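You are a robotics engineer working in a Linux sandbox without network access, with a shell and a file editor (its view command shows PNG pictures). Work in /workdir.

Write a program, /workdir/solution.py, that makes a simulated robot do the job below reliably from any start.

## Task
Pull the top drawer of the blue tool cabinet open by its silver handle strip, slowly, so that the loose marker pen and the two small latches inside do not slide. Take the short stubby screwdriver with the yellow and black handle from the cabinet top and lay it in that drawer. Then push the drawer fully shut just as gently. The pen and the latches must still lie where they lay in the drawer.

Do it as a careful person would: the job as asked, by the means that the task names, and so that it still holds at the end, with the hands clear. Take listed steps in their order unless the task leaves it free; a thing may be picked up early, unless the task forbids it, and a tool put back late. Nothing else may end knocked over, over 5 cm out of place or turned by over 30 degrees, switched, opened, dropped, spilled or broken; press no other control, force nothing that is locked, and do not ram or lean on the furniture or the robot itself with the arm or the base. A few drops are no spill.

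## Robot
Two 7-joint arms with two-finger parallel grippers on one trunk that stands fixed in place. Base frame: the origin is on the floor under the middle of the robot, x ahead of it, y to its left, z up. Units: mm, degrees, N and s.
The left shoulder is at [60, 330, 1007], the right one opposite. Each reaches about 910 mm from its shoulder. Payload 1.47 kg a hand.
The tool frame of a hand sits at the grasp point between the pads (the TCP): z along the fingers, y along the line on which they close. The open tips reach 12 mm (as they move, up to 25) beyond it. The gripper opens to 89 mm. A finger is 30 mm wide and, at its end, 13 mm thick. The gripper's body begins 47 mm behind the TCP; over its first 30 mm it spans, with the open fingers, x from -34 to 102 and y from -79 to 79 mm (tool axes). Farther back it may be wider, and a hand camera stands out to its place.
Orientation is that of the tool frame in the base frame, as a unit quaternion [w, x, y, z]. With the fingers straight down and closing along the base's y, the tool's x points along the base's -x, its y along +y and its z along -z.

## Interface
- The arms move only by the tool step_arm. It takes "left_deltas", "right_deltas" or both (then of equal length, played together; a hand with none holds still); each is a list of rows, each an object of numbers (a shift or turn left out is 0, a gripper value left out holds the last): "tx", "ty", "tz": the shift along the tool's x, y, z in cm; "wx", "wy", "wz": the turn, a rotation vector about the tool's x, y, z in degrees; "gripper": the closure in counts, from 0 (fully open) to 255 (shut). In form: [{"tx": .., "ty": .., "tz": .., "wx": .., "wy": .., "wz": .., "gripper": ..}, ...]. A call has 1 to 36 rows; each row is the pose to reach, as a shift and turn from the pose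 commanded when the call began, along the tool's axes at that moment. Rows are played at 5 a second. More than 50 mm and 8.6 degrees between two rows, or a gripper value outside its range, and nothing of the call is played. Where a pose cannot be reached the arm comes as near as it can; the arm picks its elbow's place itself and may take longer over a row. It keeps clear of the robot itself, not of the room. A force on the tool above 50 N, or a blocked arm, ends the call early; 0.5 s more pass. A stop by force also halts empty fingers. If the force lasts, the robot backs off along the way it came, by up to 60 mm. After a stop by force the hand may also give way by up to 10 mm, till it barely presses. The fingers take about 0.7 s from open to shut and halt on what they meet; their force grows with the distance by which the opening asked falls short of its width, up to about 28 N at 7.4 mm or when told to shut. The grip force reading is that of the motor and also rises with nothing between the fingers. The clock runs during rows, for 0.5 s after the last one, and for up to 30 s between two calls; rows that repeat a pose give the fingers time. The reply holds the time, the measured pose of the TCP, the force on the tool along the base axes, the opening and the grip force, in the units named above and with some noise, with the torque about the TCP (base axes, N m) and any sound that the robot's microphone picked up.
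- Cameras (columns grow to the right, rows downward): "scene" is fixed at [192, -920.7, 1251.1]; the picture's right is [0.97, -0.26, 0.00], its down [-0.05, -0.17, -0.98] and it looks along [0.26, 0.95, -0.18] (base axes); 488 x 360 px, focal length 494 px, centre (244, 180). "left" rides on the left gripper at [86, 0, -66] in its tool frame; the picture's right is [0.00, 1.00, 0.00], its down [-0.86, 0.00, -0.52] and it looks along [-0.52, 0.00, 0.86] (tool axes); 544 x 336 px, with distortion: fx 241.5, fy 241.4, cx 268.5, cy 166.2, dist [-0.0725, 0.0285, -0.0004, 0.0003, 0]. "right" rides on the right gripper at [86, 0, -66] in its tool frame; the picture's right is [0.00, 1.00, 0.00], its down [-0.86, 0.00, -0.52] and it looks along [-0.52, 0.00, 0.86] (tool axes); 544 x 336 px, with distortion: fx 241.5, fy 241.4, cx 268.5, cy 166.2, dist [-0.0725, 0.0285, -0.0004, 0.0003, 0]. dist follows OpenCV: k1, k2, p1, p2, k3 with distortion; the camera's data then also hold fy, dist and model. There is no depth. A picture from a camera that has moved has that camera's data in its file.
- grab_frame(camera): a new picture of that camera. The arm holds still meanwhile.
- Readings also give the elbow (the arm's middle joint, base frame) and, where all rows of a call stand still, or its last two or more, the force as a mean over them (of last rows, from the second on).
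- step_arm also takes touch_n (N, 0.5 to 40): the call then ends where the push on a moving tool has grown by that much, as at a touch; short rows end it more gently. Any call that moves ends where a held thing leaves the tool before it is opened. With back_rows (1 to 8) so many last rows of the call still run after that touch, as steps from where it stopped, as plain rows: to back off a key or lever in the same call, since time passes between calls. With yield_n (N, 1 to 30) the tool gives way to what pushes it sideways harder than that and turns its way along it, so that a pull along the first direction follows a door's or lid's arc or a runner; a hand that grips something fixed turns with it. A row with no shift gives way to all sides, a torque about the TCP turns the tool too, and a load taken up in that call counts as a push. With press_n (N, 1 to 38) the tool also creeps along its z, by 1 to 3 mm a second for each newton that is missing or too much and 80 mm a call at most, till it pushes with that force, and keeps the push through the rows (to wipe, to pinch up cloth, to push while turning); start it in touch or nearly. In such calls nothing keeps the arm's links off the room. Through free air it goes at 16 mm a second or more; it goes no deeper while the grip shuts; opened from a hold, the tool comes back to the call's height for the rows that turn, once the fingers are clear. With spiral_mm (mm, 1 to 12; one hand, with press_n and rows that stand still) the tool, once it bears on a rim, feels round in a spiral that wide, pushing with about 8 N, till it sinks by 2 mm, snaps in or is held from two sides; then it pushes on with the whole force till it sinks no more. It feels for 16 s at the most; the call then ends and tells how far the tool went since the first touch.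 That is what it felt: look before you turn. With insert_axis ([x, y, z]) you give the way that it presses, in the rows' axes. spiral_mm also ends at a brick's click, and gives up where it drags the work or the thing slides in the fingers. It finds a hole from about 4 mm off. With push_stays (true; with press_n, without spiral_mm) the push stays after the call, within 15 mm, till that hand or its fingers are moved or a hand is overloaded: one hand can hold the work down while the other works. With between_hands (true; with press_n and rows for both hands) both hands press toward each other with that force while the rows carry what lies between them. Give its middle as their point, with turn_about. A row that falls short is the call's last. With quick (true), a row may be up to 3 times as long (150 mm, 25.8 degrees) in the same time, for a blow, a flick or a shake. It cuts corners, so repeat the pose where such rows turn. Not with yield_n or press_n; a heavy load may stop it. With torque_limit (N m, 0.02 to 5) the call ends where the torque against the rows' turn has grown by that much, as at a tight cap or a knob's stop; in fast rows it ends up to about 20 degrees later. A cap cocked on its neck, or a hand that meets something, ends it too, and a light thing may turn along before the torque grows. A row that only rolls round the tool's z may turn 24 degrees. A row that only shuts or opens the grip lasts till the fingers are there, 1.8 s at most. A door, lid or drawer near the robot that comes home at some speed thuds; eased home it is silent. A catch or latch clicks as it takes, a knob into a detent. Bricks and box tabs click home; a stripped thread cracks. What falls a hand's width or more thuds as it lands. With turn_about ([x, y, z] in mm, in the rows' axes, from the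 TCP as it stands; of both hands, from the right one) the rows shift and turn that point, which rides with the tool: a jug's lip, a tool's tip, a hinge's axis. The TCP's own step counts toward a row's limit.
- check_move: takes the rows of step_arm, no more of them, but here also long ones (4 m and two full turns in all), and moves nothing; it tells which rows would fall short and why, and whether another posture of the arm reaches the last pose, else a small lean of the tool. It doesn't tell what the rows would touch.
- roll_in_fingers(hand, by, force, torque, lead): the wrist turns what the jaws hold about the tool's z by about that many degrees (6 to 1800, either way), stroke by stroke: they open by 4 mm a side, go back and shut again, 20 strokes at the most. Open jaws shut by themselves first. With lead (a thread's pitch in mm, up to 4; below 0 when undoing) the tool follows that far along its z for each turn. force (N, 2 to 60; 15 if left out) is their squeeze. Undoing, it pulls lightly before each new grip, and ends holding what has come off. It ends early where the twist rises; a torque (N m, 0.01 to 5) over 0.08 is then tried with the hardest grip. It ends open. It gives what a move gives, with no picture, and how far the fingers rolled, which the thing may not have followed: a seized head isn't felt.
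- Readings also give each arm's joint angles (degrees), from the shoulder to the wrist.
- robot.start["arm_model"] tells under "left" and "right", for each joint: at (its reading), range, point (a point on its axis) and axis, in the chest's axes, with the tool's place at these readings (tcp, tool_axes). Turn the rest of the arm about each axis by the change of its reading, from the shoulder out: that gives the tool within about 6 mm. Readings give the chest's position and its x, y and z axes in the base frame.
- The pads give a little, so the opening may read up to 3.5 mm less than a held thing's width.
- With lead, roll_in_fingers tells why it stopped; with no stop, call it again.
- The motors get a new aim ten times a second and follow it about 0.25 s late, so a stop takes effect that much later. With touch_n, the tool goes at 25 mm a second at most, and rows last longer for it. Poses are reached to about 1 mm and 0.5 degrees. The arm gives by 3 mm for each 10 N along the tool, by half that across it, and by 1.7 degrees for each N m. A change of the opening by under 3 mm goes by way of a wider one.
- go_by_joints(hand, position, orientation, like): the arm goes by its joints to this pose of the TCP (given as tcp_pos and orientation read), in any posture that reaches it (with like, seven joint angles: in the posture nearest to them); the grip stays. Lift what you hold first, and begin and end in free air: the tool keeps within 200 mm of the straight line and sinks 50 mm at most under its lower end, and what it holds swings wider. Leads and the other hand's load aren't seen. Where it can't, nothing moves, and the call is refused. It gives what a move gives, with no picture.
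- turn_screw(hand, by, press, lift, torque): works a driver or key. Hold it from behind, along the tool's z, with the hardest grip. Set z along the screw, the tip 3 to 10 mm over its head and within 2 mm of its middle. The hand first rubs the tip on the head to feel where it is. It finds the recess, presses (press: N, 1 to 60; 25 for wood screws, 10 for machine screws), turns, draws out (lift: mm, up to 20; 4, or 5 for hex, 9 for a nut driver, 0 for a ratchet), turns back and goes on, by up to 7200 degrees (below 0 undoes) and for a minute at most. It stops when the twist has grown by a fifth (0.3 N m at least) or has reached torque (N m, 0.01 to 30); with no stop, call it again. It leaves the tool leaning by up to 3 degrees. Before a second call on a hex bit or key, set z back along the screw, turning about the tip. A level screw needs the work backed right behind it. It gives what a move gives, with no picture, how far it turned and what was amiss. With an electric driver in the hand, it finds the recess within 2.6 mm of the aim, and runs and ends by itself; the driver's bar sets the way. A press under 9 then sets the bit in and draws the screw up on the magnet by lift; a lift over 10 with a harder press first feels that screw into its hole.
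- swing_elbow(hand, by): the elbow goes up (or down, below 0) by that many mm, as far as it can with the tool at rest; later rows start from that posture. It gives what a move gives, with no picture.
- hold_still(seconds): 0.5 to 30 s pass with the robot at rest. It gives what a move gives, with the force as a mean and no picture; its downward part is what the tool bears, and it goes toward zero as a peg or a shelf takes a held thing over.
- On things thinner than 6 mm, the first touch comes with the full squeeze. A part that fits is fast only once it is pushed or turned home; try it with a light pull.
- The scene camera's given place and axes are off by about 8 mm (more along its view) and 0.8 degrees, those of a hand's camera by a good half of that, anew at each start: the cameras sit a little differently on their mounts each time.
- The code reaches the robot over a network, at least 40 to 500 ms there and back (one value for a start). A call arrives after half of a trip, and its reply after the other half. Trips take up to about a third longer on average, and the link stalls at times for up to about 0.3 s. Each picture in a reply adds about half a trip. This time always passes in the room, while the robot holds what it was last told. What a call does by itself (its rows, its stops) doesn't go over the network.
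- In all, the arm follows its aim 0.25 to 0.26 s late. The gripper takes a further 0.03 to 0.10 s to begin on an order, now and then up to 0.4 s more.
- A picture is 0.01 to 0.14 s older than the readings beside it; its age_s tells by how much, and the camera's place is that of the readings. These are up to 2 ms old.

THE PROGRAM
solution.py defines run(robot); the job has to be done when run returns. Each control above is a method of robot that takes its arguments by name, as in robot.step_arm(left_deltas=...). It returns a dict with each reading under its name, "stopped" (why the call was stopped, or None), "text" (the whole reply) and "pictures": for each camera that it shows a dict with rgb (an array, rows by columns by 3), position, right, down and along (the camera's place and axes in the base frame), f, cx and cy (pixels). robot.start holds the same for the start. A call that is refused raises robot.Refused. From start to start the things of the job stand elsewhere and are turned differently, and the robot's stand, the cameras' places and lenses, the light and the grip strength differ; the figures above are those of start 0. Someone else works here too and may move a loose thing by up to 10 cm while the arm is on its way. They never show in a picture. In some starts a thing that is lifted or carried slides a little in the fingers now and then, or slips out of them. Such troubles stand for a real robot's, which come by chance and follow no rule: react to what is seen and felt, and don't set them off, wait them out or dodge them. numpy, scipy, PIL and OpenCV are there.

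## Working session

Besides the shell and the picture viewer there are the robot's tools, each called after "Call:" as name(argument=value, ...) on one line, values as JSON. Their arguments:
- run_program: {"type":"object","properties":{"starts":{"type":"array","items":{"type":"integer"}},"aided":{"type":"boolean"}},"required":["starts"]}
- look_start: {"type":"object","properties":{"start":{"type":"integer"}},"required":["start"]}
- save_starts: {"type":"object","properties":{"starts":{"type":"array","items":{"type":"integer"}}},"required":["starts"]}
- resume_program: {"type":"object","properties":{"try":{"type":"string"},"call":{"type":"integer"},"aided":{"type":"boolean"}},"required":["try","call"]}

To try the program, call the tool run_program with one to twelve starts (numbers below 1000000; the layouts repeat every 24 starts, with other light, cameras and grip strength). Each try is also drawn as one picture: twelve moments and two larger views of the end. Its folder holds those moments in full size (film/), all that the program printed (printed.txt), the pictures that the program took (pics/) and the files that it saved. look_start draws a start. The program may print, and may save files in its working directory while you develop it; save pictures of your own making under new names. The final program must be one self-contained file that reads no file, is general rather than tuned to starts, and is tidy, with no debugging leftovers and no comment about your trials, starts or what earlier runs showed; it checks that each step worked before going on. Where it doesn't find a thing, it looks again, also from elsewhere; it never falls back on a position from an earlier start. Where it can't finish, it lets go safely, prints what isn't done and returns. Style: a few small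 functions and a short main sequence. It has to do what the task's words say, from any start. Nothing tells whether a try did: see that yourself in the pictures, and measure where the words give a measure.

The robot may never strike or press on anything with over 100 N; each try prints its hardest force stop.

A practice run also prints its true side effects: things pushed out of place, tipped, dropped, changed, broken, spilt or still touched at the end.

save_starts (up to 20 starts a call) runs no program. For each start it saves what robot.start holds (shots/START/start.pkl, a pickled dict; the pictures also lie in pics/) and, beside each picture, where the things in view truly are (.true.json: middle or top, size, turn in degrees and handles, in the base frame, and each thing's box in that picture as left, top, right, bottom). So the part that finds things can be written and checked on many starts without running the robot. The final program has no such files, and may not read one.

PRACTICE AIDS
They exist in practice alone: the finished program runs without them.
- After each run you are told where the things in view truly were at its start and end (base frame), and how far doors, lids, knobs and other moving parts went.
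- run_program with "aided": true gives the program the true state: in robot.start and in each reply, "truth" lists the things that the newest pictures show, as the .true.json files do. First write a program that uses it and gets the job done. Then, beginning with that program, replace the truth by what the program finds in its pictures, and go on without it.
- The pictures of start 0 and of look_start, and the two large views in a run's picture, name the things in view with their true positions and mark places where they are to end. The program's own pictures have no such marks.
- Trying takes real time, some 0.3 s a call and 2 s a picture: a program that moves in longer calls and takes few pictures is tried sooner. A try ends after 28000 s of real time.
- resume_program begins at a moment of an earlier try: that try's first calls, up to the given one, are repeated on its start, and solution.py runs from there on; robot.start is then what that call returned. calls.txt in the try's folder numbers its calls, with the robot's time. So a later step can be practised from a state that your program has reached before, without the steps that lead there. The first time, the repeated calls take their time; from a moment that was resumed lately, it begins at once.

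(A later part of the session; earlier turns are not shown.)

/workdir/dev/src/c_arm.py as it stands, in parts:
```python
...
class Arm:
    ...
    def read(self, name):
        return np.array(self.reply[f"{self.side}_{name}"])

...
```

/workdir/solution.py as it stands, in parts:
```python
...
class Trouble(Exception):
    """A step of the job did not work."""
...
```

```bash
cd /workdir/dev; cat build.py; wc -l src/*; cat src/a_head.py src/b_see.py
```

```text
import sys,re
s=''.join(open(f'/workdir/dev/src/{n}.py').read() for n in('a_head','b_see','c_arm','d_plan','e_job'))
if sys.argv[1:]!=['final']:
    names=[n for n in re.findall(r'^def (\w+)',s,re.M) if n!='see_things' and n.startswith(('see_','plan_pull','plan_transfer','displacement','grip_strip','open_drawer','pick','same_','best_fit'))]
    s+=f'\nTRACED={names}\n'+open('/workdir/dev/spy.py').read()
open('/workdir/solution.py','w').write(s)
   91 src/a_head.py
  193 src/b_see.py
  167 src/c_arm.py
  150 src/d_plan.py
  211 src/e_job.py
  812 total
"""Open the tool cabinet's top drawer, lay the stubby screwdriver in it and shut it again.

Units are mm, degrees and N; poses are 4 x 4 matrices. Once the cabinet is found, all poses are in
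its frame: origin on the floor under the middle of its front, x into it, y to its left, z up.
"""
import contextlib
import itertools

import cv2
import numpy as np
from scipy import ndimage
from scipy.optimize import least_squares
from scipy.spatial.transform import Rotation

# The cabinet and its top drawer.
DEPTH, HALF_WIDTH, RIM_WIDTH = 460, 343, 9
WALL_X, SIDE_ROOM = 490, 430            # the wrist's room, between the wall and the rack
MAT_Z, RIM_Z, TOOLS_Z = 960, 970, 993
STRIP_Z, STRIP_OUT = 916, 34
DRAWER_HALF_WIDTH, PANEL_THICKNESS = 300, 19
FLOOR_Z, CONTENTS_Z, PANEL_Z = 852, 872, 934
TRAVELS, CATCH_LENGTH = (240, 220, 200), 24

# The screwdriver, from the middle of its handle: place along the axis, radius, look from there on.
DARK, YELLOW, STEEL = 0, 1, 2
PROFILE = np.array([(-25.5, 0, YELLOW), (-24.5, 8, YELLOW), (-21, 14.5, YELLOW), (-17, 17.3, YELLOW),
                    (-13.5, 17.3, DARK), (8, 16.3, DARK), (17.5, 13, YELLOW), (25, 14, YELLOW),
                    (29, 10, YELLOW), (30, 3.2, STEEL), (56, 3.2, DARK), (69, 1, DARK)])
AXIS_HEIGHT, AXIS_DIP = 16.5, 4

# The robot.
FULL_OPENING, TIP_REACH, FINGER_HALF_WIDTH = 89, 25, 15
WRIST_BACK, WRIST_OFFSET, WRIST_REACH = 247, 76, 640
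CAMERA_PLACE, CAMERA_LEAN = (86, 0, -66), 31.2
MAST = (-125, 0, 0)
PULL_POSTURE = np.array([50, 10, 0, 130, -130, 70, 70])     # elbow up, hand level
GIVE = 0.15                             # of the arm, sideways, mm/N
CARRY_Z, HOVER_Z = 1040, 1120
TIP_HEIGHT = 6                          # the fingertips stay above flat things on the mat
CREEP, GLIDE = 3.5, 12                  # mean speeds of the drawer in its catch and beyond it, mm/s
STRIP_WIDTHS, STRIP_OPENING, STRIP_BITE, RETREAT = (19, 29), 52, 25, 35
HANDLE_WIDTHS, HANDLE_OPENINGS = (22, 66), (50, 58, 68, 82)

# Maps of the cabinet from above.
CELL = 2
MAP_X, MAP_Y = np.mgrid[-400:540:CELL, -420:420:CELL]
ON_MAT = (np.abs(MAP_X - DEPTH / 2) < DEPTH / 2 - RIM_WIDTH) & (np.abs(MAP_Y) < HALF_WIDTH - RIM_WIDTH)


class Trouble(Exception):
    """A step of the job did not work."""


# ---------------------------------------------------------------- geometry

def shift(x=0.0, y=0.0, z=0.0):
    """Translations; the arguments may be arrays."""
    offset = np.stack(np.broadcast_arrays(x, y, z), -1)
    pose = np.tile(np.eye(4), offset.shape[:-1] + (1, 1))
    pose[..., :3, 3] = offset
    return pose


def turn(axis, degrees):
    """Rotations about x, y or z; the angle may be an array."""
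    i, j = {"x": (1, 2), "y": (2, 0), "z": (0, 1)}[axis]
    angle = np.radians(degrees)
    pose = np.tile(np.eye(4), np.shape(angle) + (1, 1))
    pose[..., i, i] = pose[..., j, j] = np.cos(angle)
    pose[..., j, i], pose[..., i, j] = np.sin(angle), -np.sin(angle)
    return pose


def hand_down(heading, pitch=0.0, roll=0.0):
    """Fingers down with the camera toward heading; pitch swings the fingertips that way."""
    return turn("z", heading) @ turn("x", roll) @ turn("y", -pitch) @ turn("x", 180)


def apply(pose, points):
    return np.asarray(points) @ np.swapaxes(pose[..., :3, :3], -1, -2) + pose[..., None, :3, 3]


def heading_of(vector):
    return np.degrees(np.arctan2(vector[1], vector[0]))


def grid(*axes):
    """All combinations of the given values, one row each."""
    return np.array(list(itertools.product(*axes)), float)


# ---------------------------------------------------------------- seeing

def sample(picture, layers, points):
    """Values of picture-sized layers where the points appear; 0 outside of the picture."""
    local = apply(picture["view"], points)
    depth = np.maximum(local[..., 2], 1e-3)
    x, y = (np.clip(local[..., i] / depth, -2, 2) for i in (0, 1))
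    k1, k2, p1, p2, k3 = picture["dist"]
    r = x * x + y * y
    gain = 1 + r * (k1 + r * (k2 + r * k3))
    column = picture["cx"] + picture["f"] * (x * gain + 2 * p1 * x * y + p2 * (r + 2 * x * x))
    row = picture["cy"] + picture["fy"] * (y * gain + 2 * p2 * x * y + p1 * (r + 2 * y * y))
    return cv2.remap(np.float32(layers), np.float32(column), np.float32(row), cv2.INTER_LINEAR)


def in_frame(picture, frame):
    """The picture with the transform that takes points of that frame into its camera."""
    camera = shift(*picture["position"])
    camera[:3, :3] = np.transpose([picture["right"], picture["down"], picture["along"]])
    return dict(picture, view=np.linalg.inv(camera) @ frame)


def from_above(picture, layers, z):
    return sample(picture, layers, np.stack(np.broadcast_arrays(MAP_X, MAP_Y, z), -1))


def ramp(value, low, high):
    return np.clip((value - low) / (high - low), 0, 1)


def best_fit(score, guesses, steps):
    """The level pose, near one of the guesses (x, y, yaw), with the highest score; and that score."""
    def rate(rows):
        parts = np.array_split(rows, len(rows) // 1000 + 1)
        return np.concatenate([score(shift(p[:, 0], p[:, 1]) @ turn("z", p[:, 2])) for p in parts])

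    around = grid(*[(0, -1, 1)] * 3) * steps
    found = guesses[np.argsort(-rate(guesses))[:12]]
    for scale in np.repeat(0.5 ** np.arange(1, 6), 2):
        near = found[:, None] + around * scale
        found = near[np.arange(len(near)), rate(near.reshape(-1, 3)).reshape(len(near), -1).argmax(1)]
    scores = rate(found)
    x, y, yaw = found[scores.argmax()]
    return shift(x, y) @ turn("z", yaw), scores.max()


def blueness(picture):
    red, green, blue = np.moveaxis(np.float32(picture["rgb"]), -1, 0)
    return ramp((blue - red) / (red + green + blue + 30), 0.07, 0.17)


def see_cabinet(pictures):
    """The cabinet's pose from the blue rim around its dark mat, or None."""
    inner = HALF_WIDTH - RIM_WIDTH
    front = grid([RIM_WIDTH], np.linspace(-inner + 15, inner - 15, 24), [RIM_Z])
    side = grid(np.linspace(30, 330, 10), [inner], [MAT_Z + 3])
    rim = np.vstack([front - (6, 0, 0), side + (0, 6, 4), (side + (0, 6, 4)) * (1, -1, 1)])
    mat = np.vstack([front + (6, 0, 0), side - (0, 6, 3), (side - (0, 6, 3)) * (1, -1, 1)])
    layers = []
    for picture in pictures:
        blue = blueness(picture)
        dark = ramp(picture["rgb"].mean(2), 140, 100) * (1 - blue)
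        layers.append([ndimage.gaussian_filter(layer, 1.5) for layer in (blue, dark)])

    def score(poses):
        return np.mean([sample(picture, blue, apply(poses, rim)) * sample(picture, dark, apply(poses, mat))
                        for picture, (blue, dark) in zip(pictures, layers)], (0, 2))

    guesses = grid(range(350, 850, 10), range(-450, 451, 25), range(-70, 71, 2))
    pose, quality = best_fit(score, guesses, (10, 25, 2))
    return pose if quality > 0.25 else None


def screwdriver_surface():
    """Points on the screwdriver, their normals scaled by area, and their looks."""
    points, normals, looks = [], [], []
    angles = np.radians(range(-140, 141, 20))
    for (x0, r0, look), (x1, r1, _) in zip(PROFILE, PROFILE[1:]):
        rings = int(np.hypot(x1 - x0, r1 - r0) // 5 + 1)
        for part, angle in grid((np.arange(rings) + 0.5) / rings, angles):
            radius, out = r0 + part * (r1 - r0), np.array([0, np.sin(angle), np.cos(angle)])
            points.append((x0 + part * (x1 - x0), 0, 0) + radius * out)
            normals.append(((r0 - r1, 0, 0) + (x1 - x0) * out) * radius * (angles[1] - angles[0]) / rings)
            looks.append(int(look))
    lying = turn("y", AXIS_DIP)
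    return apply(shift(z=AXIS_HEIGHT) @ lying, points), apply(lying, normals), np.array(looks)


def balanced(picture, region, z):
    """The picture's colours, tinted so that the ground in that region is grey; and that grey."""
    seen = from_above(picture, picture["rgb"], z)[region]
    seen = seen[seen.min(1) > 0]
    ground = np.maximum(np.median(seen, 0), 10) if len(seen) else np.full(3, 64.0)
    return picture["rgb"] * ground.mean() / ground + 1, ground.mean()


def see_screwdriver(picture, region, z):
    """The pose of the screwdriver lying at height z within that region of the map, or None."""
    colours, ground = balanced(picture, region, z)
    light = colours[..., :2].min(2)
    bright = ramp(light, min(1.5 * ground, 175), min(2.1 * ground, 210)) * ramp(light / colours.max(2), 0.6, 0.75)
    tinted = bright * ramp(1 - colours[..., 2] / colours[..., 1], 0.1, 0.22)
    glare = ndimage.binary_propagation(tinted > 0.7, mask=picture["rgb"][..., :2].min(2) > 235)
    yellow = np.maximum(tinted, glare)
    seen = from_above(picture, yellow, z + AXIS_HEIGHT) * region
    spots = ndimage.gaussian_filter(seen, 10 / CELL)
    if spots.max() < 0.04:
        return None
    peak = np.unravel_index(spots.argmax(), spots.shape)
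    camera = np.linalg.inv(picture["view"])[:3, 3] - (MAP_X[peak], MAP_Y[peak], z + AXIS_HEIGHT)
    camera /= np.linalg.norm(camera)
    area = seen[np.hypot(MAP_X - MAP_X[peak], MAP_Y - MAP_Y[peak]) < 70].sum() * CELL ** 2 * camera[2]
    layers = ndimage.gaussian_filter(np.dstack([1 - yellow, yellow, bright * (1 - tinted)]), (0.6, 0.6, 0))
    points, normals, looks = screwdriver_surface()
    parts = np.eye(3)[looks]

    def score(poses):
        poses = shift(z=z) @ poses
        facing = np.maximum(camera @ poses[:, :3, :3] @ normals.T, 0)
        match = sample(picture, layers, apply(poses, points))[:, np.arange(len(looks)), looks]
        found, expected = (facing * match) @ parts, facing @ parts + 1
        expected[:, YELLOW] = (expected[:, YELLOW] + area) / 2
        return (found / expected) @ (0.25, 0.6, 0.15)

    guesses = grid(range(-36, 37, 6), range(-36, 37, 6), range(0, 360, 15)) + (MAP_X[peak], MAP_Y[peak], 0)
    pose, quality = best_fit(score, guesses, (6, 6, 15))
    return shift(z=z) @ pose if quality > 0.55 else None


def see_things(picture, region, z):
    """Maps of what stands out from the grey ground: what is coloured, what is bright and what is dark."""
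    colours, level = balanced(picture, region, z)
    colours = ndimage.gaussian_filter(from_above(picture, colours, z + 10), (0.7, 0.7, 0))
    grey = colours.mean(2)
    coarse = np.where(region & (grey > 0), grey, level)[::5, ::5]
    ground = cv2.resize(ndimage.median_filter(coarse, 11), grey.shape[::-1])
    shade = np.minimum(ndimage.grey_opening(grey, 4), 1.25 * ground) * region
    return (region & (np.ptp(colours, axis=2) > 0.25 * np.maximum(grey, ground)),
            region & (grey > np.minimum(1.5 * ground, 210)),
            region & (shade < 0.8 * ndimage.grey_closing(shade, 70 // CELL)))


def outline(screwdriver):
    """Map of the ground that the screwdriver covers."""
    local = apply(np.linalg.inv(screwdriver), np.stack([MAP_X, MAP_Y, 0 * MAP_X], -1))
    return np.abs(local[..., 1]) < np.interp(local[..., 0], PROFILE[:, 0], PROFILE[:, 1], left=0, right=0)


def see_tools(picture, screwdriver):
    """Map of the rim and the other tools on the cabinet top; a dark grip joins two red ends."""
    coloured, bright, _ = see_things(picture, ON_MAT, MAT_Z)
    tools = np.uint8(coloured | bright | ~ON_MAT)
    colours = from_above(picture, balanced(picture, ON_MAT, MAT_Z)[0], MAT_Z + AXIS_HEIGHT)
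    red = ON_MAT & (colours[..., 0] > colours[..., 1] + 45)
    _, _, stats, centres = cv2.connectedComponentsWithStats(np.uint8(red))
    areas = stats[:, cv2.CC_STAT_AREA] * CELL ** 2
    for a, b in itertools.combinations(centres[(areas > 80) & (areas < 1600)], 2):
        if np.linalg.norm(a - b) * CELL < 115:
            cv2.line(tools, np.int32(a), np.int32(b), 1, 32 // CELL)
    return (tools > 0) & ~(ON_MAT & ndimage.binary_dilation(outline(screwdriver), iterations=3))


def drawer_floor(opening, inside=0):
    """Map of the floor of the open drawer, up to that far inside of the cabinet."""
    return (MAP_X > PANEL_THICKNESS - opening) & (MAP_X < inside) & (np.abs(MAP_Y) < DRAWER_HALF_WIDTH)


def floor_in_view(picture, opening):
    """Map of the drawer's floor that the cabinet top leaves in view, less a border."""
    x, _, z = np.linalg.inv(picture["view"])[:3, 3]
    return ndimage.binary_erosion(drawer_floor(opening, x * (PANEL_Z - CONTENTS_Z) / (PANEL_Z - z)), iterations=3)


def see_contents(picture, opening):
    """Maps of the coloured things and of all things in the drawer, without the floor's scratches."""
    coloured, bright, dark = see_things(picture, floor_in_view(picture, opening), FLOOR_Z)
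    coloured, bright = (ndimage.binary_opening(things, iterations=2) for things in (coloured, bright))
    return coloured, coloured | bright | ndimage.binary_opening(dark)


def same_contents(before, after, opening):
    """Whether the coloured things in the open part of the drawer are still seen in their places."""
    then, now = see_contents(before, opening)[0], see_contents(after, opening)[1]
    gone = then & drawer_floor(opening) & ~ndimage.binary_dilation(now, iterations=16 // CELL)
    return gone.sum() * CELL ** 2 < 200


def see_panel(picture, opening):
    """Whether the blue front panel of the drawer is seen that far out of the cabinet."""
    points = grid(np.arange(-8, 28, 3) - opening, range(-250, 251, 20), [PANEL_Z]).reshape(12, -1, 3)
    return sample(picture, blueness(picture), points).mean(1).max() > 0.15
```

```bash
cd /workdir/dev; cat src/c_arm.py src/d_plan.py
```

```text
# ---------------------------------------------------------------- moving

class Arm:
    """One arm with its hand camera. Poses are in self.frame."""

    def __init__(self, robot, side):
        self.robot, self.side, self.reply = robot, side, robot.start
        self.model = {key: np.array(value) for key, value in robot.start["arm_model"][side].items()}
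        self.chest = shift(*robot.start["chest position"])
        self.chest[:3, :3] = np.transpose(robot.start["chest axes"])
        self.left = 1 if side == "left" else -1
        self.frame = np.eye(4)

    def read(self, name):
        return np.array(self.reply[f"{self.side}_{name}"])

    def from_base(self, point):
        return apply(np.linalg.inv(self.frame), [point])[0]

    @property
    def pose(self):
        pose = shift(*self.read("tcp_pos"))
        pose[:3, :3] = Rotation.from_quat(np.roll(self.read("orientation"), -1)).as_matrix()
        return np.linalg.inv(self.frame) @ pose

    @property
    def force(self):
        return self.read("ft_force") @ self.frame[:3, :3]

    @property
    def shoulder(self):
        return self.from_base(apply(self.chest, self.model["point"])[0])

    @property
    def rest(self):
        """Where the hand waits: high up, before its own shoulder and a little outward."""
        base = shift(*apply(self.chest, self.model["point"])[0]) @ shift(220, 90 * self.left, 260)
        return np.linalg.inv(self.frame) @ base @ hand_down(20 * self.left)

    @property
    def parked(self):
        return np.linalg.norm((self.pose - self.rest)[:3, 3]) < 20

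    def forward(self, joints):
        moved = np.linalg.inv(self.frame) @ self.chest
        turns = Rotation.from_rotvec(self.model["axis"] * (joints - self.model["at"])[:, None], degrees=True)
        for rotation, point in zip(turns.as_matrix(), self.model["point"]):
            step = shift(*(point - rotation @ point))
            step[:3, :3] = rotation
            moved = moved @ step
        tool = shift(*self.model["tcp"])
        tool[:3, :3] = self.model["tool_axes"].T
        return moved @ tool

    def stretch(self, poses):
        """The distance from the shoulder to the wrist that these poses need."""
        to_shoulder = self.shoulder - poses[..., :3, 3] + WRIST_BACK * poses[..., :3, 2]
        along = (to_shoulder * poses[..., :3, 2]).sum(-1)
        return np.hypot(along, np.sqrt((to_shoulder ** 2).sum(-1) - along ** 2) - WRIST_OFFSET)

    def posture(self, pose, near=None):
        """Joint angles for the pose, near the given ones or else elbow up; None if there are none."""
        if near is None:
            bearing = heading_of((self.frame @ pose)[:3, 3] - apply(self.frame, [self.shoulder])[0])
            near = np.array([-self.left * bearing, 0, 0, 90, 0, 70, 0])

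        def error(joints):
            off = np.linalg.inv(pose) @ self.forward(joints)
            twist = Rotation.from_matrix(off[:3, :3]).as_rotvec(degrees=True)
            return np.r_[off[:3, 3], 3 * twist, (joints - near) * (0.02, 0.01, 0.03, 0.01, 0.01, 0.01, 0.001)]

        found = least_squares(error, near, method="lm", xtol=1e-4, max_nfev=400)
        low, high = self.model["range"].T
        fits = np.linalg.norm(found.fun[:6]) < 1 and np.all((found.x > low + 8) & (found.x < high - 8))
        return found.x if fits else None

    def follows(self, poses, near=None):
        """The posture at the first of the poses if the arm can go on through all of them, else None."""
        first = joints = self.posture(poses[0], near)
        for pose in poses[1:]:
            joints = None if joints is None else self.posture(pose, joints)
        return None if joints is None else first

    def play(self, rows, **options):
        self.reply = self.robot.step_arm(**{f"{self.side}_deltas": rows}, **options)
        return not self.reply["stopped"]

    def line(self, goal, speed=150, **options):
        """Move straight to the goal with a soft start and end. False if the move was stopped."""
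        change = np.linalg.inv(self.pose) @ goal
        way, twist = change[:3, 3], Rotation.from_matrix(change[:3, :3]).as_rotvec(degrees=True)
        count = int(np.clip(max(5 * np.linalg.norm(way) / speed, np.linalg.norm(twist) / 5) + 1, 3, 34))
        shares = (1 - np.cos(np.pi * np.r_[1:count + 1, count, count] / count)) / 2
        keys = ("tx", "ty", "tz", "wx", "wy", "wz")
        return self.play([dict(zip(keys, (np.r_[way / 10, twist] * s).tolist())) for s in shares], **options)

    def travel(self, goal, speed=150):
        """A straight move through free air, which has to arrive."""
        if not self.line(goal, speed) or np.linalg.norm((self.pose - goal)[:3, 3]) > 10:
            raise Trouble(f"the {self.side} hand did not get through: {self.reply['stopped']}")

    def swing(self, goal, near=None):
        """Go by the joints, high above the cabinet, into a posture near the given one."""
        self.rise()
        joints, base = self.posture(goal, near), self.frame @ goal
        if joints is None:
            raise Trouble(f"the {self.side} arm has no posture for its next move")
        self.reply = self.robot.go_by_joints(
            hand=self.side, position=base[:3, 3].tolist(), like=joints.tolist(),
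            orientation=np.roll(Rotation.from_matrix(base[:3, :3]).as_quat(), 1).tolist())
        if self.reply["stopped"]:
            raise Trouble(f"the {self.side} arm was stopped: {self.reply['stopped']}")

    def rise(self):
        """Go up to hovering height; where the reach is short, backward along the fingers."""
        pose = self.pose
        if pose[2, 3] < HOVER_Z - 30:
            goal = shift(z=HOVER_Z - pose[2, 3]) @ pose
            self.travel(goal if self.stretch(goal) < WRIST_REACH - 20 else hover(pose))

    def park(self):
        if not self.parked:
            self.swing(self.rest)

    def set_opening(self, width, rows=1):
        """Open or shut the fingers to that width, gradually if over several rows."""
        widths = np.r_[np.linspace(self.read("gripper_width"), width, rows + 1)[1:], width, width]
        self.play([{"gripper": int(np.clip(255 * (1 - w / FULL_OPENING), 0, 255))} for w in widths])

    def holds(self, least, most):
        return least < self.read("gripper_width") < most and self.read("grip_force") > 5

    def look(self):
        return in_frame(self.robot.grab_frame(camera=self.side)["pictures"][self.side], self.frame)


def hover(pose):
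    """The pose drawn back along the fingers up to hovering height."""
    return pose @ shift(z=(HOVER_Z - pose[..., 2, 3]) / pose[..., 2, 2])


def set_frame(arms, frame):
    for arm in arms:
        arm.frame = frame


def alone(arms, arm):
    """That arm, with the other one out of its way."""
    for other in arms:
        if other is not arm:
            other.park()
    return arm


def look_at(arms, point, height, heading=None, least_slant=0):
    """A picture of the point from that much higher, as steep as can be; None if out of reach."""
    for slant, arm in itertools.product(range(least_slant, 46, 5), sorted(arms, key=lambda one: one.parked)):
        toward = heading_of(point - arm.shoulder) if heading is None else heading
        camera = shift(*point) @ hand_down(toward, slant) @ shift(z=-height / np.cos(np.radians(slant)))
        pose = camera @ turn("y", CAMERA_LEAN) @ shift(*np.negative(CAMERA_PLACE))
        joints = arm.posture(pose) if arm.stretch(pose) < WRIST_REACH - 20 else None
        if joints is not None:
            alone(arms, arm).swing(pose, joints)
            return arm.look()
    return None


# ---------------------------------------------------------------- planning

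def tip_reach(opening):
    """How far the fingertips stand beyond the TCP at that opening."""
    return TIP_REACH - 13 * (opening / FULL_OPENING) ** 2.8


def hand_points(opening):
    """Points that outline the hand, in its tool frame."""
    inner = opening / 2
    boxes = [((-15, 15), (inner, inner + 13), (-8, tip_reach(opening))),    # fingertip
             ((-15, 15), (inner, inner + 20), (-45, -15)),                  # finger
             ((-13, 13), (25, 79), (-95, -45)),                             # linkage
             ((-34, 34), (0, 55), (-155, -47)),                             # body
             ((-56, -34), (0, 22), (-122, -82)),                            # plug
             ((72, 110), (0, 16), (-102, -60)),                             # camera
             ((-45, 45), (0, 45), (-290, -160))]                            # wrist
    half = np.vstack([grid(np.linspace(*x, 3), y, np.linspace(*z, 3)) for x, y, z in boxes])
    return np.vstack([half, half * (1, -1, 1)])


def distance_map(taken):
    """Distance to the marked cells, negative inside of them."""
    if not taken.any():
        return np.full(taken.shape, 1000.0)
    return CELL * (ndimage.distance_transform_edt(~taken) - ndimage.distance_transform_edt(taken))


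def cells_of(points):
    return (np.clip(np.rint((points[..., 0] - MAP_X[0, 0]) / CELL).astype(int), 0, MAP_X.shape[0] - 1),
            np.clip(np.rint((points[..., 1] - MAP_Y[0, 0]) / CELL).astype(int), 0, MAP_X.shape[1] - 1))


def clearance(points, obstacles):
    """The least gap between each set of points and the obstacles, given as (distance map, top)."""
    cells = cells_of(points)
    return np.min([np.maximum(distance[cells], points[..., 2] - top).min(-1) for distance, top in obstacles], 0)


def room_to_pull(arm, other, pose, way):
    """How far the hand keeps from the mast, the shoulders and its reach while it draws back that way."""
    mast, path = arm.from_base(MAST), shift(np.linspace(-way, 0, 7)) @ pose
    gaps = [np.linalg.norm((apply(path, [part]) - point)[..., :2], axis=-1).min() - least
            for part, point, least in (((0, 0, -WRIST_BACK), mast, 135),
                                       ((-WRIST_OFFSET, 0, -WRIST_BACK), mast, 155),
                                       ((0, 0, -WRIST_BACK), arm.shoulder, 270),
                                       ((0, 0, -WRIST_BACK), other.shoulder, 240),
                                       (CAMERA_PLACE, other.shoulder, 185))]
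    return min(*gaps, WRIST_REACH - 50 - arm.stretch(pose))


def plan_pull(arms):
    """An arm, its level pose at the front of the strip, and how far it can pull.

    The drawer comes out close to the robot, so the hand needs the most room that there is between
    the mast and the shoulders; it may slant inward for that, with its camera trailing.
    """
    for travel in TRAVELS:
        options, way = [], travel + RETREAT
        for (arm, other), y, slant in itertools.product((arms, arms[::-1]), range(-220, 221, 10), (0, 15, 25, 35)):
            pose = shift(-STRIP_OUT, y, STRIP_Z) @ hand_down(-slant * arm.left, 90) @ turn("z", 90 * arm.left)
            room = room_to_pull(arm, other, pose, way)
            if room > -5:
                options.append((0.3 * slant + 0.02 * abs(y) - min(room, 30), arm, pose))
        for _, arm, pose in sorted(options, key=lambda option: option[0]):
            path = [shift(-x, 0, z - STRIP_Z) @ pose for x, z in (
                (60, HOVER_Z), (60, STRIP_Z), (0, STRIP_Z), (way, STRIP_Z), (way, HOVER_Z))]
            if arm.follows(path, PULL_POSTURE) is not None:
                return arm, pose, travel
    raise Trouble("neither hand can follow the drawer's strip")


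def plan_grips(arms, screwdriver, obstacles):
    """Ways to grip the handle, best first, as (arm, pose, opening).

    The hand is upright and square to the handle unless reach or the neighbours ask for more.
    """
    flip, skew, pitch, roll, aside, along = grid(
        (0, 180), range(-60, 61, 10), range(-10, 61, 10), (-16, -8, 0, 8, 16), (-4, 0, 4), (-5, 0, 5)).T
    turned = hand_down(flip + skew, pitch, roll)
    awkward = 0.15 * np.abs(pitch) + 0.02 * skew ** 2 + 0.08 * roll ** 2 + 0.5 * np.abs(aside) + 0.5 * np.abs(along)
    options = []
    for opening in HANDLE_OPENINGS:
        lowest = np.minimum(*[apply(turned, hand_points(w))[..., 2].min(1) for w in (opening, 34)])
        back = -13 * turned[:, :3, 2]
        poses = screwdriver @ shift(back[:, 0] + along, back[:, 1] + aside, TIP_HEIGHT - lowest) @ turned
        gap = np.min([clearance(apply(poses @ shift(z=-way), hand_points(opening)), obstacles)
                      for way in (0, 25, 50)], 0)
        sideways = np.abs((hover(poses) @ shift(z=-WRIST_BACK))[:, 1, 3])
        for arm in arms:
            stretch = np.maximum(arm.stretch(shift(z=CARRY_Z - poses[:, 2, 3]) @ poses), arm.stretch(hover(poses)))
            cost = (awkward + 3 * np.maximum(8 - gap, 0) + 0.7 * np.maximum(14 - gap, 0) + 0.05 * opening
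                    + 0.05 * np.maximum(stretch - 580, 0))
            usable = np.flatnonzero((stretch < WRIST_REACH) & (sideways < SIDE_ROOM))
            options += [(cost[i], arm, poses[i], opening) for i in usable]
    return [option[1:] for option in sorted(options, key=lambda option: option[0])]


def plan_places(arm, grip, width, screwdriver, contents, opening):
    """Poses of the hand that lay the screwdriver on free floor of the drawer, best first.

    There has to be room for it both as it lay and as the fingers may have squared it up.
    """
    x, y, yaw = grid(np.arange(50 - opening, -30, 12), range(-240, 241, 16), range(-150, 151, 15)).T
    spots = shift(x, y, FLOOR_Z) @ turn("z", yaw + heading_of(screwdriver[:3, 0]))
    held = np.linalg.inv(screwdriver) @ grip
    poses = spots @ held
    body, squared = screwdriver_surface()[0][::11], turn("z", heading_of(held[:3, 1]) % 180 - 90)
    points = np.vstack([apply(held, hand_points(width)), body, apply(squared, body)])
    floor = drawer_floor(opening) & (np.abs(MAP_Y) < DRAWER_HALF_WIDTH - 20)
    furniture = [(distance_map(~floor), PANEL_Z), (distance_map(MAP_X > 0), TOOLS_Z)]
    walls = np.concatenate([clearance(apply(part, points), furniture) for part in np.array_split(spots, 20)])
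    distance = distance_map(contents)
    low = points[points[:, 2] < CONTENTS_Z - FLOOR_Z + 15]
    free = distance[cells_of(apply(spots, low))].min(1)
    flown_over = np.minimum.accumulate(distance[::-1])[::-1][cells_of(spots[:, :3, 3])]
    inward = -arm.left * (arm.frame @ poses)[:, 1, 3]
    stretch = arm.stretch(poses)
    cost = (0.12 * np.abs(yaw) + 0.02 * np.abs(y - screwdriver[1, 3]) + 0.1 * np.maximum(inward - 50, 0)
            - 1.5 * np.minimum(walls, 30) - np.minimum(free, 45) - 0.3 * np.minimum(free, 100)
            - 0.2 * np.minimum(flown_over, 90))
    usable = np.flatnonzero((walls > 12) & (free > 12) & (inward < 170) & (stretch > 250) & (stretch < 600))
    return poses[usable[np.argsort(cost[usable])]]


def carry_path(grip, place):
    """Up, over the cabinet top to its front edge, and only then out over the drawer."""
    above = shift(z=CARRY_Z - place[2, 3]) @ place
    return [shift(z=CARRY_Z - grip[2, 3]) @ grip, shift(70 - above[0, 3]) @ above, above]


def plan_transfer(arms, screwdriver, tools, contents, opening):
    """An arm, its posture above the grip, the grip, the fingers' opening and the place in the drawer."""
    obstacles = [(distance_map(tools | outline(screwdriver)), TOOLS_Z), (distance_map(MAP_X > WALL_X), 3000)]
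    tried = set()
    for arm, grip, width in plan_grips(arms, screwdriver, obstacles):
        kind = (arm.side, *np.round(2 * grip[:3, :3].ravel()))
        if kind in tried or len(tried) > 40:
            continue
        tried.add(kind)
        if arm.follows([hover(grip), grip]) is None:
            continue
        places = plan_places(arm, grip, width, screwdriver, contents, opening)
        for place in places[:1500:100]:
            joints = arm.follows([hover(grip), grip, *carry_path(grip, place), place])
            if joints is not None:
                return arm, joints, grip, width, place
    raise Trouble("there is no way to take the screwdriver to a free place in the drawer")
```

```bash
cd /workdir/dev; cat src/e_job.py
```

```text
# ---------------------------------------------------------------- the drawer

def find_cabinet(robot, arms):
    """Make the cabinet's frame that of the arms, looking from other places if it is not in view."""
    frame = see_cabinet([in_frame(robot.start["pictures"][arm.side], np.eye(4)) for arm in arms])
    for y in (0, 200, -200):
        if frame is None:
            picture = look_at(arms, np.array([650, y, MAT_Z]), 420, 0, 20)
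            frame = picture and see_cabinet([picture])
    if frame is None:
        raise Trouble("the cabinet was not found")
    set_frame(arms, frame)


def grip_strip(arm, pose, doubt):
    """Feel for the front of the strip, from doubt before the pose on, and pinch it; returns its x."""
    lead = np.abs(pose[0, :3]) @ (FINGER_HALF_WIDTH, 0, TIP_REACH)
    before = shift(-lead - doubt) @ pose
    arm.swing(shift(z=HOVER_Z - STRIP_Z) @ before, PULL_POSTURE)
    for _ in range(3):
        arm.travel(before, 100)
        arm.set_opening(0)
        if not arm.line(shift(doubt + 30) @ before, 9, touch_n=2):
            touched = shift(arm.pose[0, 3] - pose[0, 3]) @ pose
            arm.travel(shift(-5) @ touched, 30)
            arm.set_opening(STRIP_OPENING)
            if arm.line(shift(STRIP_BITE) @ touched, 20, touch_n=8):
                arm.set_opening(STRIP_WIDTHS[1])
                arm.set_opening(0, rows=6)
                if arm.holds(*STRIP_WIDTHS):
                    return touched[0, 3] + lead
                arm.set_opening(STRIP_OPENING)
    raise Trouble("the drawer's strip could not be gripped")


def slide_drawer(arm, goal, speed):
    """Slide the held drawer till the hand is at that x, relieving the runners between strokes."""
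    start = arm.pose[0, 3]
    for x in np.linspace(start, goal, int(abs(goal - start) / (6.5 * speed)) + 2)[1:]:
        arrived = arm.line(shift(x - arm.pose[0, 3], *GIVE * arm.force[1:]) @ arm.pose, speed)
        if not arrived or not arm.holds(*STRIP_WIDTHS):
            raise Trouble(f"the drawer did not slide: {arm.reply['stopped'] or 'the strip left the fingers'}")


def leave_strip(arm):
    arm.set_opening(STRIP_WIDTHS[1], rows=3)
    arm.set_opening(STRIP_OPENING)
    arm.travel(shift(-RETREAT) @ arm.pose, 40)
    arm.rise()
    arm.set_opening(FULL_OPENING)


def open_drawer(arms, arm, pose, travel):
    """Pull the drawer out; the touch and the runners correct the frame. Returns how far it is open."""
    front = grip_strip(arm, pose, 30)
    set_frame(arms, arm.frame @ shift(front + STRIP_OUT))
    start = arm.pose
    slide_drawer(arm, start[0, 3] - CATCH_LENGTH, CREEP)
    slide_drawer(arm, start[0, 3] - travel, GLIDE)
    way = (start - arm.pose)[:3, 3]
    leave_strip(arm)
    set_frame(arms, arm.frame @ shift(y=start[1, 3]) @ turn("z", heading_of(way)) @ shift(y=-start[1, 3]))
    return np.linalg.norm(way[:2])


def shut_drawer(arm, pose, opening):
    """Push the drawer in, hold it back against its catch, and ease it on till it bears on its stop."""
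    front = grip_strip(arm, shift(-opening) @ pose, 10)
    home = arm.pose[0, 3] - front - STRIP_OUT
    slide_drawer(arm, home - CATCH_LENGTH, GLIDE)
    slide_drawer(arm, home - 8, CREEP)
    for _ in range(16):
        arm.line(shift(2) @ arm.pose, CREEP)
        if arm.force[0] < -8:
            break
    bears, left_open = arm.force[0] < -8, home - arm.pose[0, 3]
    arm.line(shift(-3) @ arm.pose, CREEP)
    leave_strip(arm)
    if left_open > 3 or not bears:
        raise Trouble("the drawer did not come to its stop")


# ---------------------------------------------------------------- the screwdriver

def look_in_drawer(arms, opening, slant=10):
    """A picture of the open drawer, and the screwdriver's pose if it lies in there."""
    for y in (0, 60, -60):
        picture = look_at(arms, np.array([-0.6 * opening, y, FLOOR_Z]), 380, 0, slant)
        if picture is not None and see_panel(picture, opening):
            return picture, see_screwdriver(picture, floor_in_view(picture, opening), FLOOR_Z)
    raise Trouble("the drawer is not seen open")


def look_on_top(arms, expected):
    """A close picture of the screwdriver on the cabinet top, and its pose; else None for both."""
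    for y in (None, 0, 180, -180):
        if y is not None:
            picture = look_at(arms, np.array([170, y, MAT_Z]), 400, 0)
            expected = picture and see_screwdriver(picture, ON_MAT, MAT_Z)
        if expected is not None:
            picture = look_at(arms, expected[:3, 3], 270)
            found = picture and see_screwdriver(picture, ON_MAT, MAT_Z)
            if found is not None:
                return picture, found
    return None, None


def displacement(arm, screwdriver):
    """The small shift by which the screwdriver is now seen off that pose; None if it is gone."""
    seen = see_screwdriver(arm.look(), ON_MAT, MAT_Z)
    if seen is None or seen[:3, 0] @ screwdriver[:3, 0] < np.cos(np.radians(20)):
        return None
    offset = (seen - screwdriver)[:3, 3]
    return shift(*offset) if np.linalg.norm(offset) < 20 else None


def pick(arm, near, grip, width, screwdriver):
    """Grip the handle. False, with the hand drawn back, if it has been moved or was missed."""
    arm.swing(hover(grip), near)
    arm.travel(grip @ shift(z=-60))
    correction = displacement(arm, screwdriver)
    if correction is not None:
        grip = correction @ grip
        arm.set_opening(width)
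        arm.travel(grip @ shift(z=-45), 60)
        arm.line(grip, 15, touch_n=4)
        if arm.pose[2, 3] < grip[2, 3] + 5 and displacement(arm, correction @ screwdriver) is not None:
            arm.set_opening(0, rows=8)
            if arm.holds(*HANDLE_WIDTHS):
                return True
            arm.set_opening(width)
        arm.travel(grip @ shift(z=-60), 60)
    arm.set_opening(FULL_OPENING)
    return False


def set_down(arm, lowest):
    """Lower the hand till something bears its load, let go and rise."""
    arm.line(shift(z=lowest - arm.pose[2, 3]) @ arm.pose, 10, touch_n=2.5)
    arm.set_opening(arm.read("gripper_width") + 6, rows=4)
    arm.set_opening(arm.read("gripper_width") + 12, rows=2)
    arm.travel(shift(z=40) @ arm.pose, 40)
    arm.rise()
    arm.set_opening(FULL_OPENING)


def lay(arm, place):
    """Carry the screwdriver to its place and set it down, unless it slips out on the way."""
    for pose in (*carry_path(arm.pose, place), shift(z=35) @ place):
        arrived = arm.line(pose, 70)
        if not arm.holds(*HANDLE_WIDTHS):
            print("The screwdriver slipped out of the fingers.")
            arm.rise()
            arm.set_opening(FULL_OPENING)
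            return
        if not arrived or np.linalg.norm((arm.pose - pose)[:3, 3]) > 10:
            raise Trouble(f"the carry did not get through: {arm.reply['stopped']}")
    set_down(arm, place[2, 3] - 8)


def stow_screwdriver(arms, opening):
    """Move the screwdriver till it is seen in the open drawer; returns whether the rest lay still."""
    first, stowed = look_in_drawer(arms, opening)
    drawer, screwdriver = first, None
    for _ in range(8):
        top, screwdriver = look_on_top(arms, screwdriver)
        if screwdriver is None:
            drawer, stowed = look_in_drawer(arms, opening, 30)
        else:
            tools, contents = see_tools(top, screwdriver), see_contents(drawer, opening)[1]
            arm, near, grip, width, place = plan_transfer(arms, screwdriver, tools, contents, opening)
            if pick(alone(arms, arm), near, grip, width, screwdriver):
                lay(arm, place)
                drawer, stowed = look_in_drawer(arms, opening)
        if stowed is not None:
            return same_contents(first, drawer, opening)
        if screwdriver is None:
            raise Trouble("the screwdriver was not found")
    raise Trouble("the screwdriver could not be moved")


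# ---------------------------------------------------------------- the job

def let_go(arm):
    """Free the hand without dropping or dragging anything, and draw it back."""
    if arm.pose[2, 3] < RIM_Z and abs(arm.pose[2, 2]) < 0.2:
        leave_strip(arm)
    elif arm.holds(*HANDLE_WIDTHS):
        set_down(arm, FLOOR_Z)
    arm.park()


def run(robot):
    arms = [Arm(robot, "left"), Arm(robot, "right")]
    to_do = ["open the drawer", "lay the screwdriver in it", "shut the drawer"]
    try:
        find_cabinet(robot, arms)
        puller, pose, travel = plan_pull(arms)
        opening = open_drawer(arms, alone(arms, puller), pose, travel)
        to_do.pop(0)
        if not stow_screwdriver(arms, opening):
            to_do.append("keep the pen and the latches where they lay")
        to_do.pop(0)
        shut_drawer(alone(arms, puller), pose, opening)
        to_do.pop(0)
    except (Trouble, robot.Refused) as trouble:
        print(f"Stopped: {trouble}.")
    for arm in arms:
        with contextlib.suppress(Trouble, robot.Refused):
            let_go(arm)
    print(f"Not done: {'; '.join(to_do)}." if to_do else "Done.")
```

```bash
cd /workdir/dev; python3 - <<'E'
p='src/e_job.py'; s=open(p).read()
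s=s.replace('''            raise Trouble(f"the carry did not get through: {arm.reply['stopped']}")''','''            raise Trouble(f"the carry did not get through: {arm.reply['stopped'] or 'out of reach'}")''')
open(p,'w').write(s)
p='src/c_arm.py'; s=open(p).read()
s=s.replace('''did not get through: {self.reply['stopped']}")''','''did not get through: {self.reply['stopped'] or 'out of reach'}")''')
open(p,'w').write(s)
E
python3 build.py; cat spy.py; grep -n "truth" /workdir/solution.py | head
```

```text
# ======================= development only
import inspect, time as _time, pickle as _pickle
np.set_printoptions(precision=1, suppress=True, linewidth=200)
_log = open('log.txt', 'w')
def note(*a):
    print(*a, file=_log, flush=True)
class Spy:
    def __init__(s, robot):
        s.robot, s.start, s.Refused, s.n = robot, robot.start, robot.Refused, 0
        s.truth(robot.start)
    def truth(s, r):
        t = [(t['name'][-11:], t.get('centre', t.get('top')), t.get('now', t.get('yaw'))) for t in r.get('truth', [])
             if t['name'] in ('latch', 'marker pen', 'top tool cabinet drawer', 'stubby screwdriver')]
        if t: note('      truth', t)
    def __getattr__(s, name):
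        f = getattr(s.robot, name)
        def call(**k):
            who = '/'.join(fr.function for fr in inspect.stack(0)[1:5][::-1] if fr.function not in ('play',))
            try:
                r = f(**k)
            except s.Refused as e:
                note('REFUSED', who, name, e); raise
            s.n += 1
            side = k.get('hand') or k.get('camera') or ('left' if 'left_deltas' in k else 'right')
            if name in ('grab_frame', 'check_move'):
                note(s.n, who, name, list(r.keys()) if s.n < 30 else ''); s.truth(r); return r
            extra = [l for l in r['text'].split('\n') if not l.startswith(('left_', 'right_', 'time', 'chest', 'truth', 'left joints allow', 'right joints allow', 'stopped in'))]
            note(s.n, f"t{r['time']}", who, side[0], r[side + '_tcp_pos'], 'F', r[side + '_ft_force'], 'w', r[side + '_gripper_width'], 'G', r[side + '_grip_force'],
                 'q', np.round(r[side + '_joint angles']).astype(int).tolist(), 'STOP ' + r['stopped'][:90] if r['stopped'] else '', ' '.join(extra)[:300])
            return r
        return call
def _show(v):
    if isinstance(v, np.ndarray) and v.shape == (4, 4): return f'<{v[:3,3]} x{v[:3,0].round(2)*100} z{v[:3,2].round(2)*100}>'
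    if isinstance(v, np.ndarray) and v.size > 30: return f'arr{v.shape}'
    if isinstance(v, (tuple, list)): return '(' + ', '.join(map(_show, v)) + ')'
    if isinstance(v, Arm): return v.side
    if isinstance(v, dict): return 'dict'
    return str(v)
_calls = []
def _trace(name, keep=False):
    f = globals()[name]
    def g(*a, **k):
        t = _time.process_time(); r = f(*a, **k)
        note('   >', name, _show(r), f'{_time.process_time()-t:.1f}s')
        if keep:
            _calls.append((name, [x for x in a if not isinstance(x, Arm) and not (isinstance(x, list) and x and isinstance(x[0], Arm))], None if name.startswith('plan') else r))
            import gzip
            with gzip.open(f'call_{len(_calls):02d}_{name}.pkl.gz', 'wb', 1) as fh: _pickle.dump(_calls[-1], fh)
        return r
    globals()[name] = g
for _n in TRACED: _trace(_n, _n.startswith('see_') and _n not in ('see_cabinet', 'see_panel'))
_set_frame = set_frame
def set_frame(arms, frame):
    note('   > frame', frame[:2, 3], round(heading_of(frame[:3, 0]), 2)); _set_frame(arms, frame)
_run = run
def run(robot):
    _run(Spy(robot))
826:        s.truth(robot.start)
827:    def truth(s, r):
828:        t = [(t['name'][-11:], t.get('centre', t.get('top')), t.get('now', t.get('yaw'))) for t in r.get('truth', [])
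830:        if t: note('      truth', t)
842:                note(s.n, who, name, list(r.keys()) if s.n < 30 else ''); s.truth(r); return r
843:            extra = [l for l in r['text'].split('\n') if not l.startswith(('left_', 'right_', 'time', 'chest', 'truth', 'left joints allow', 'right joints allow', 'stopped in'))]
```

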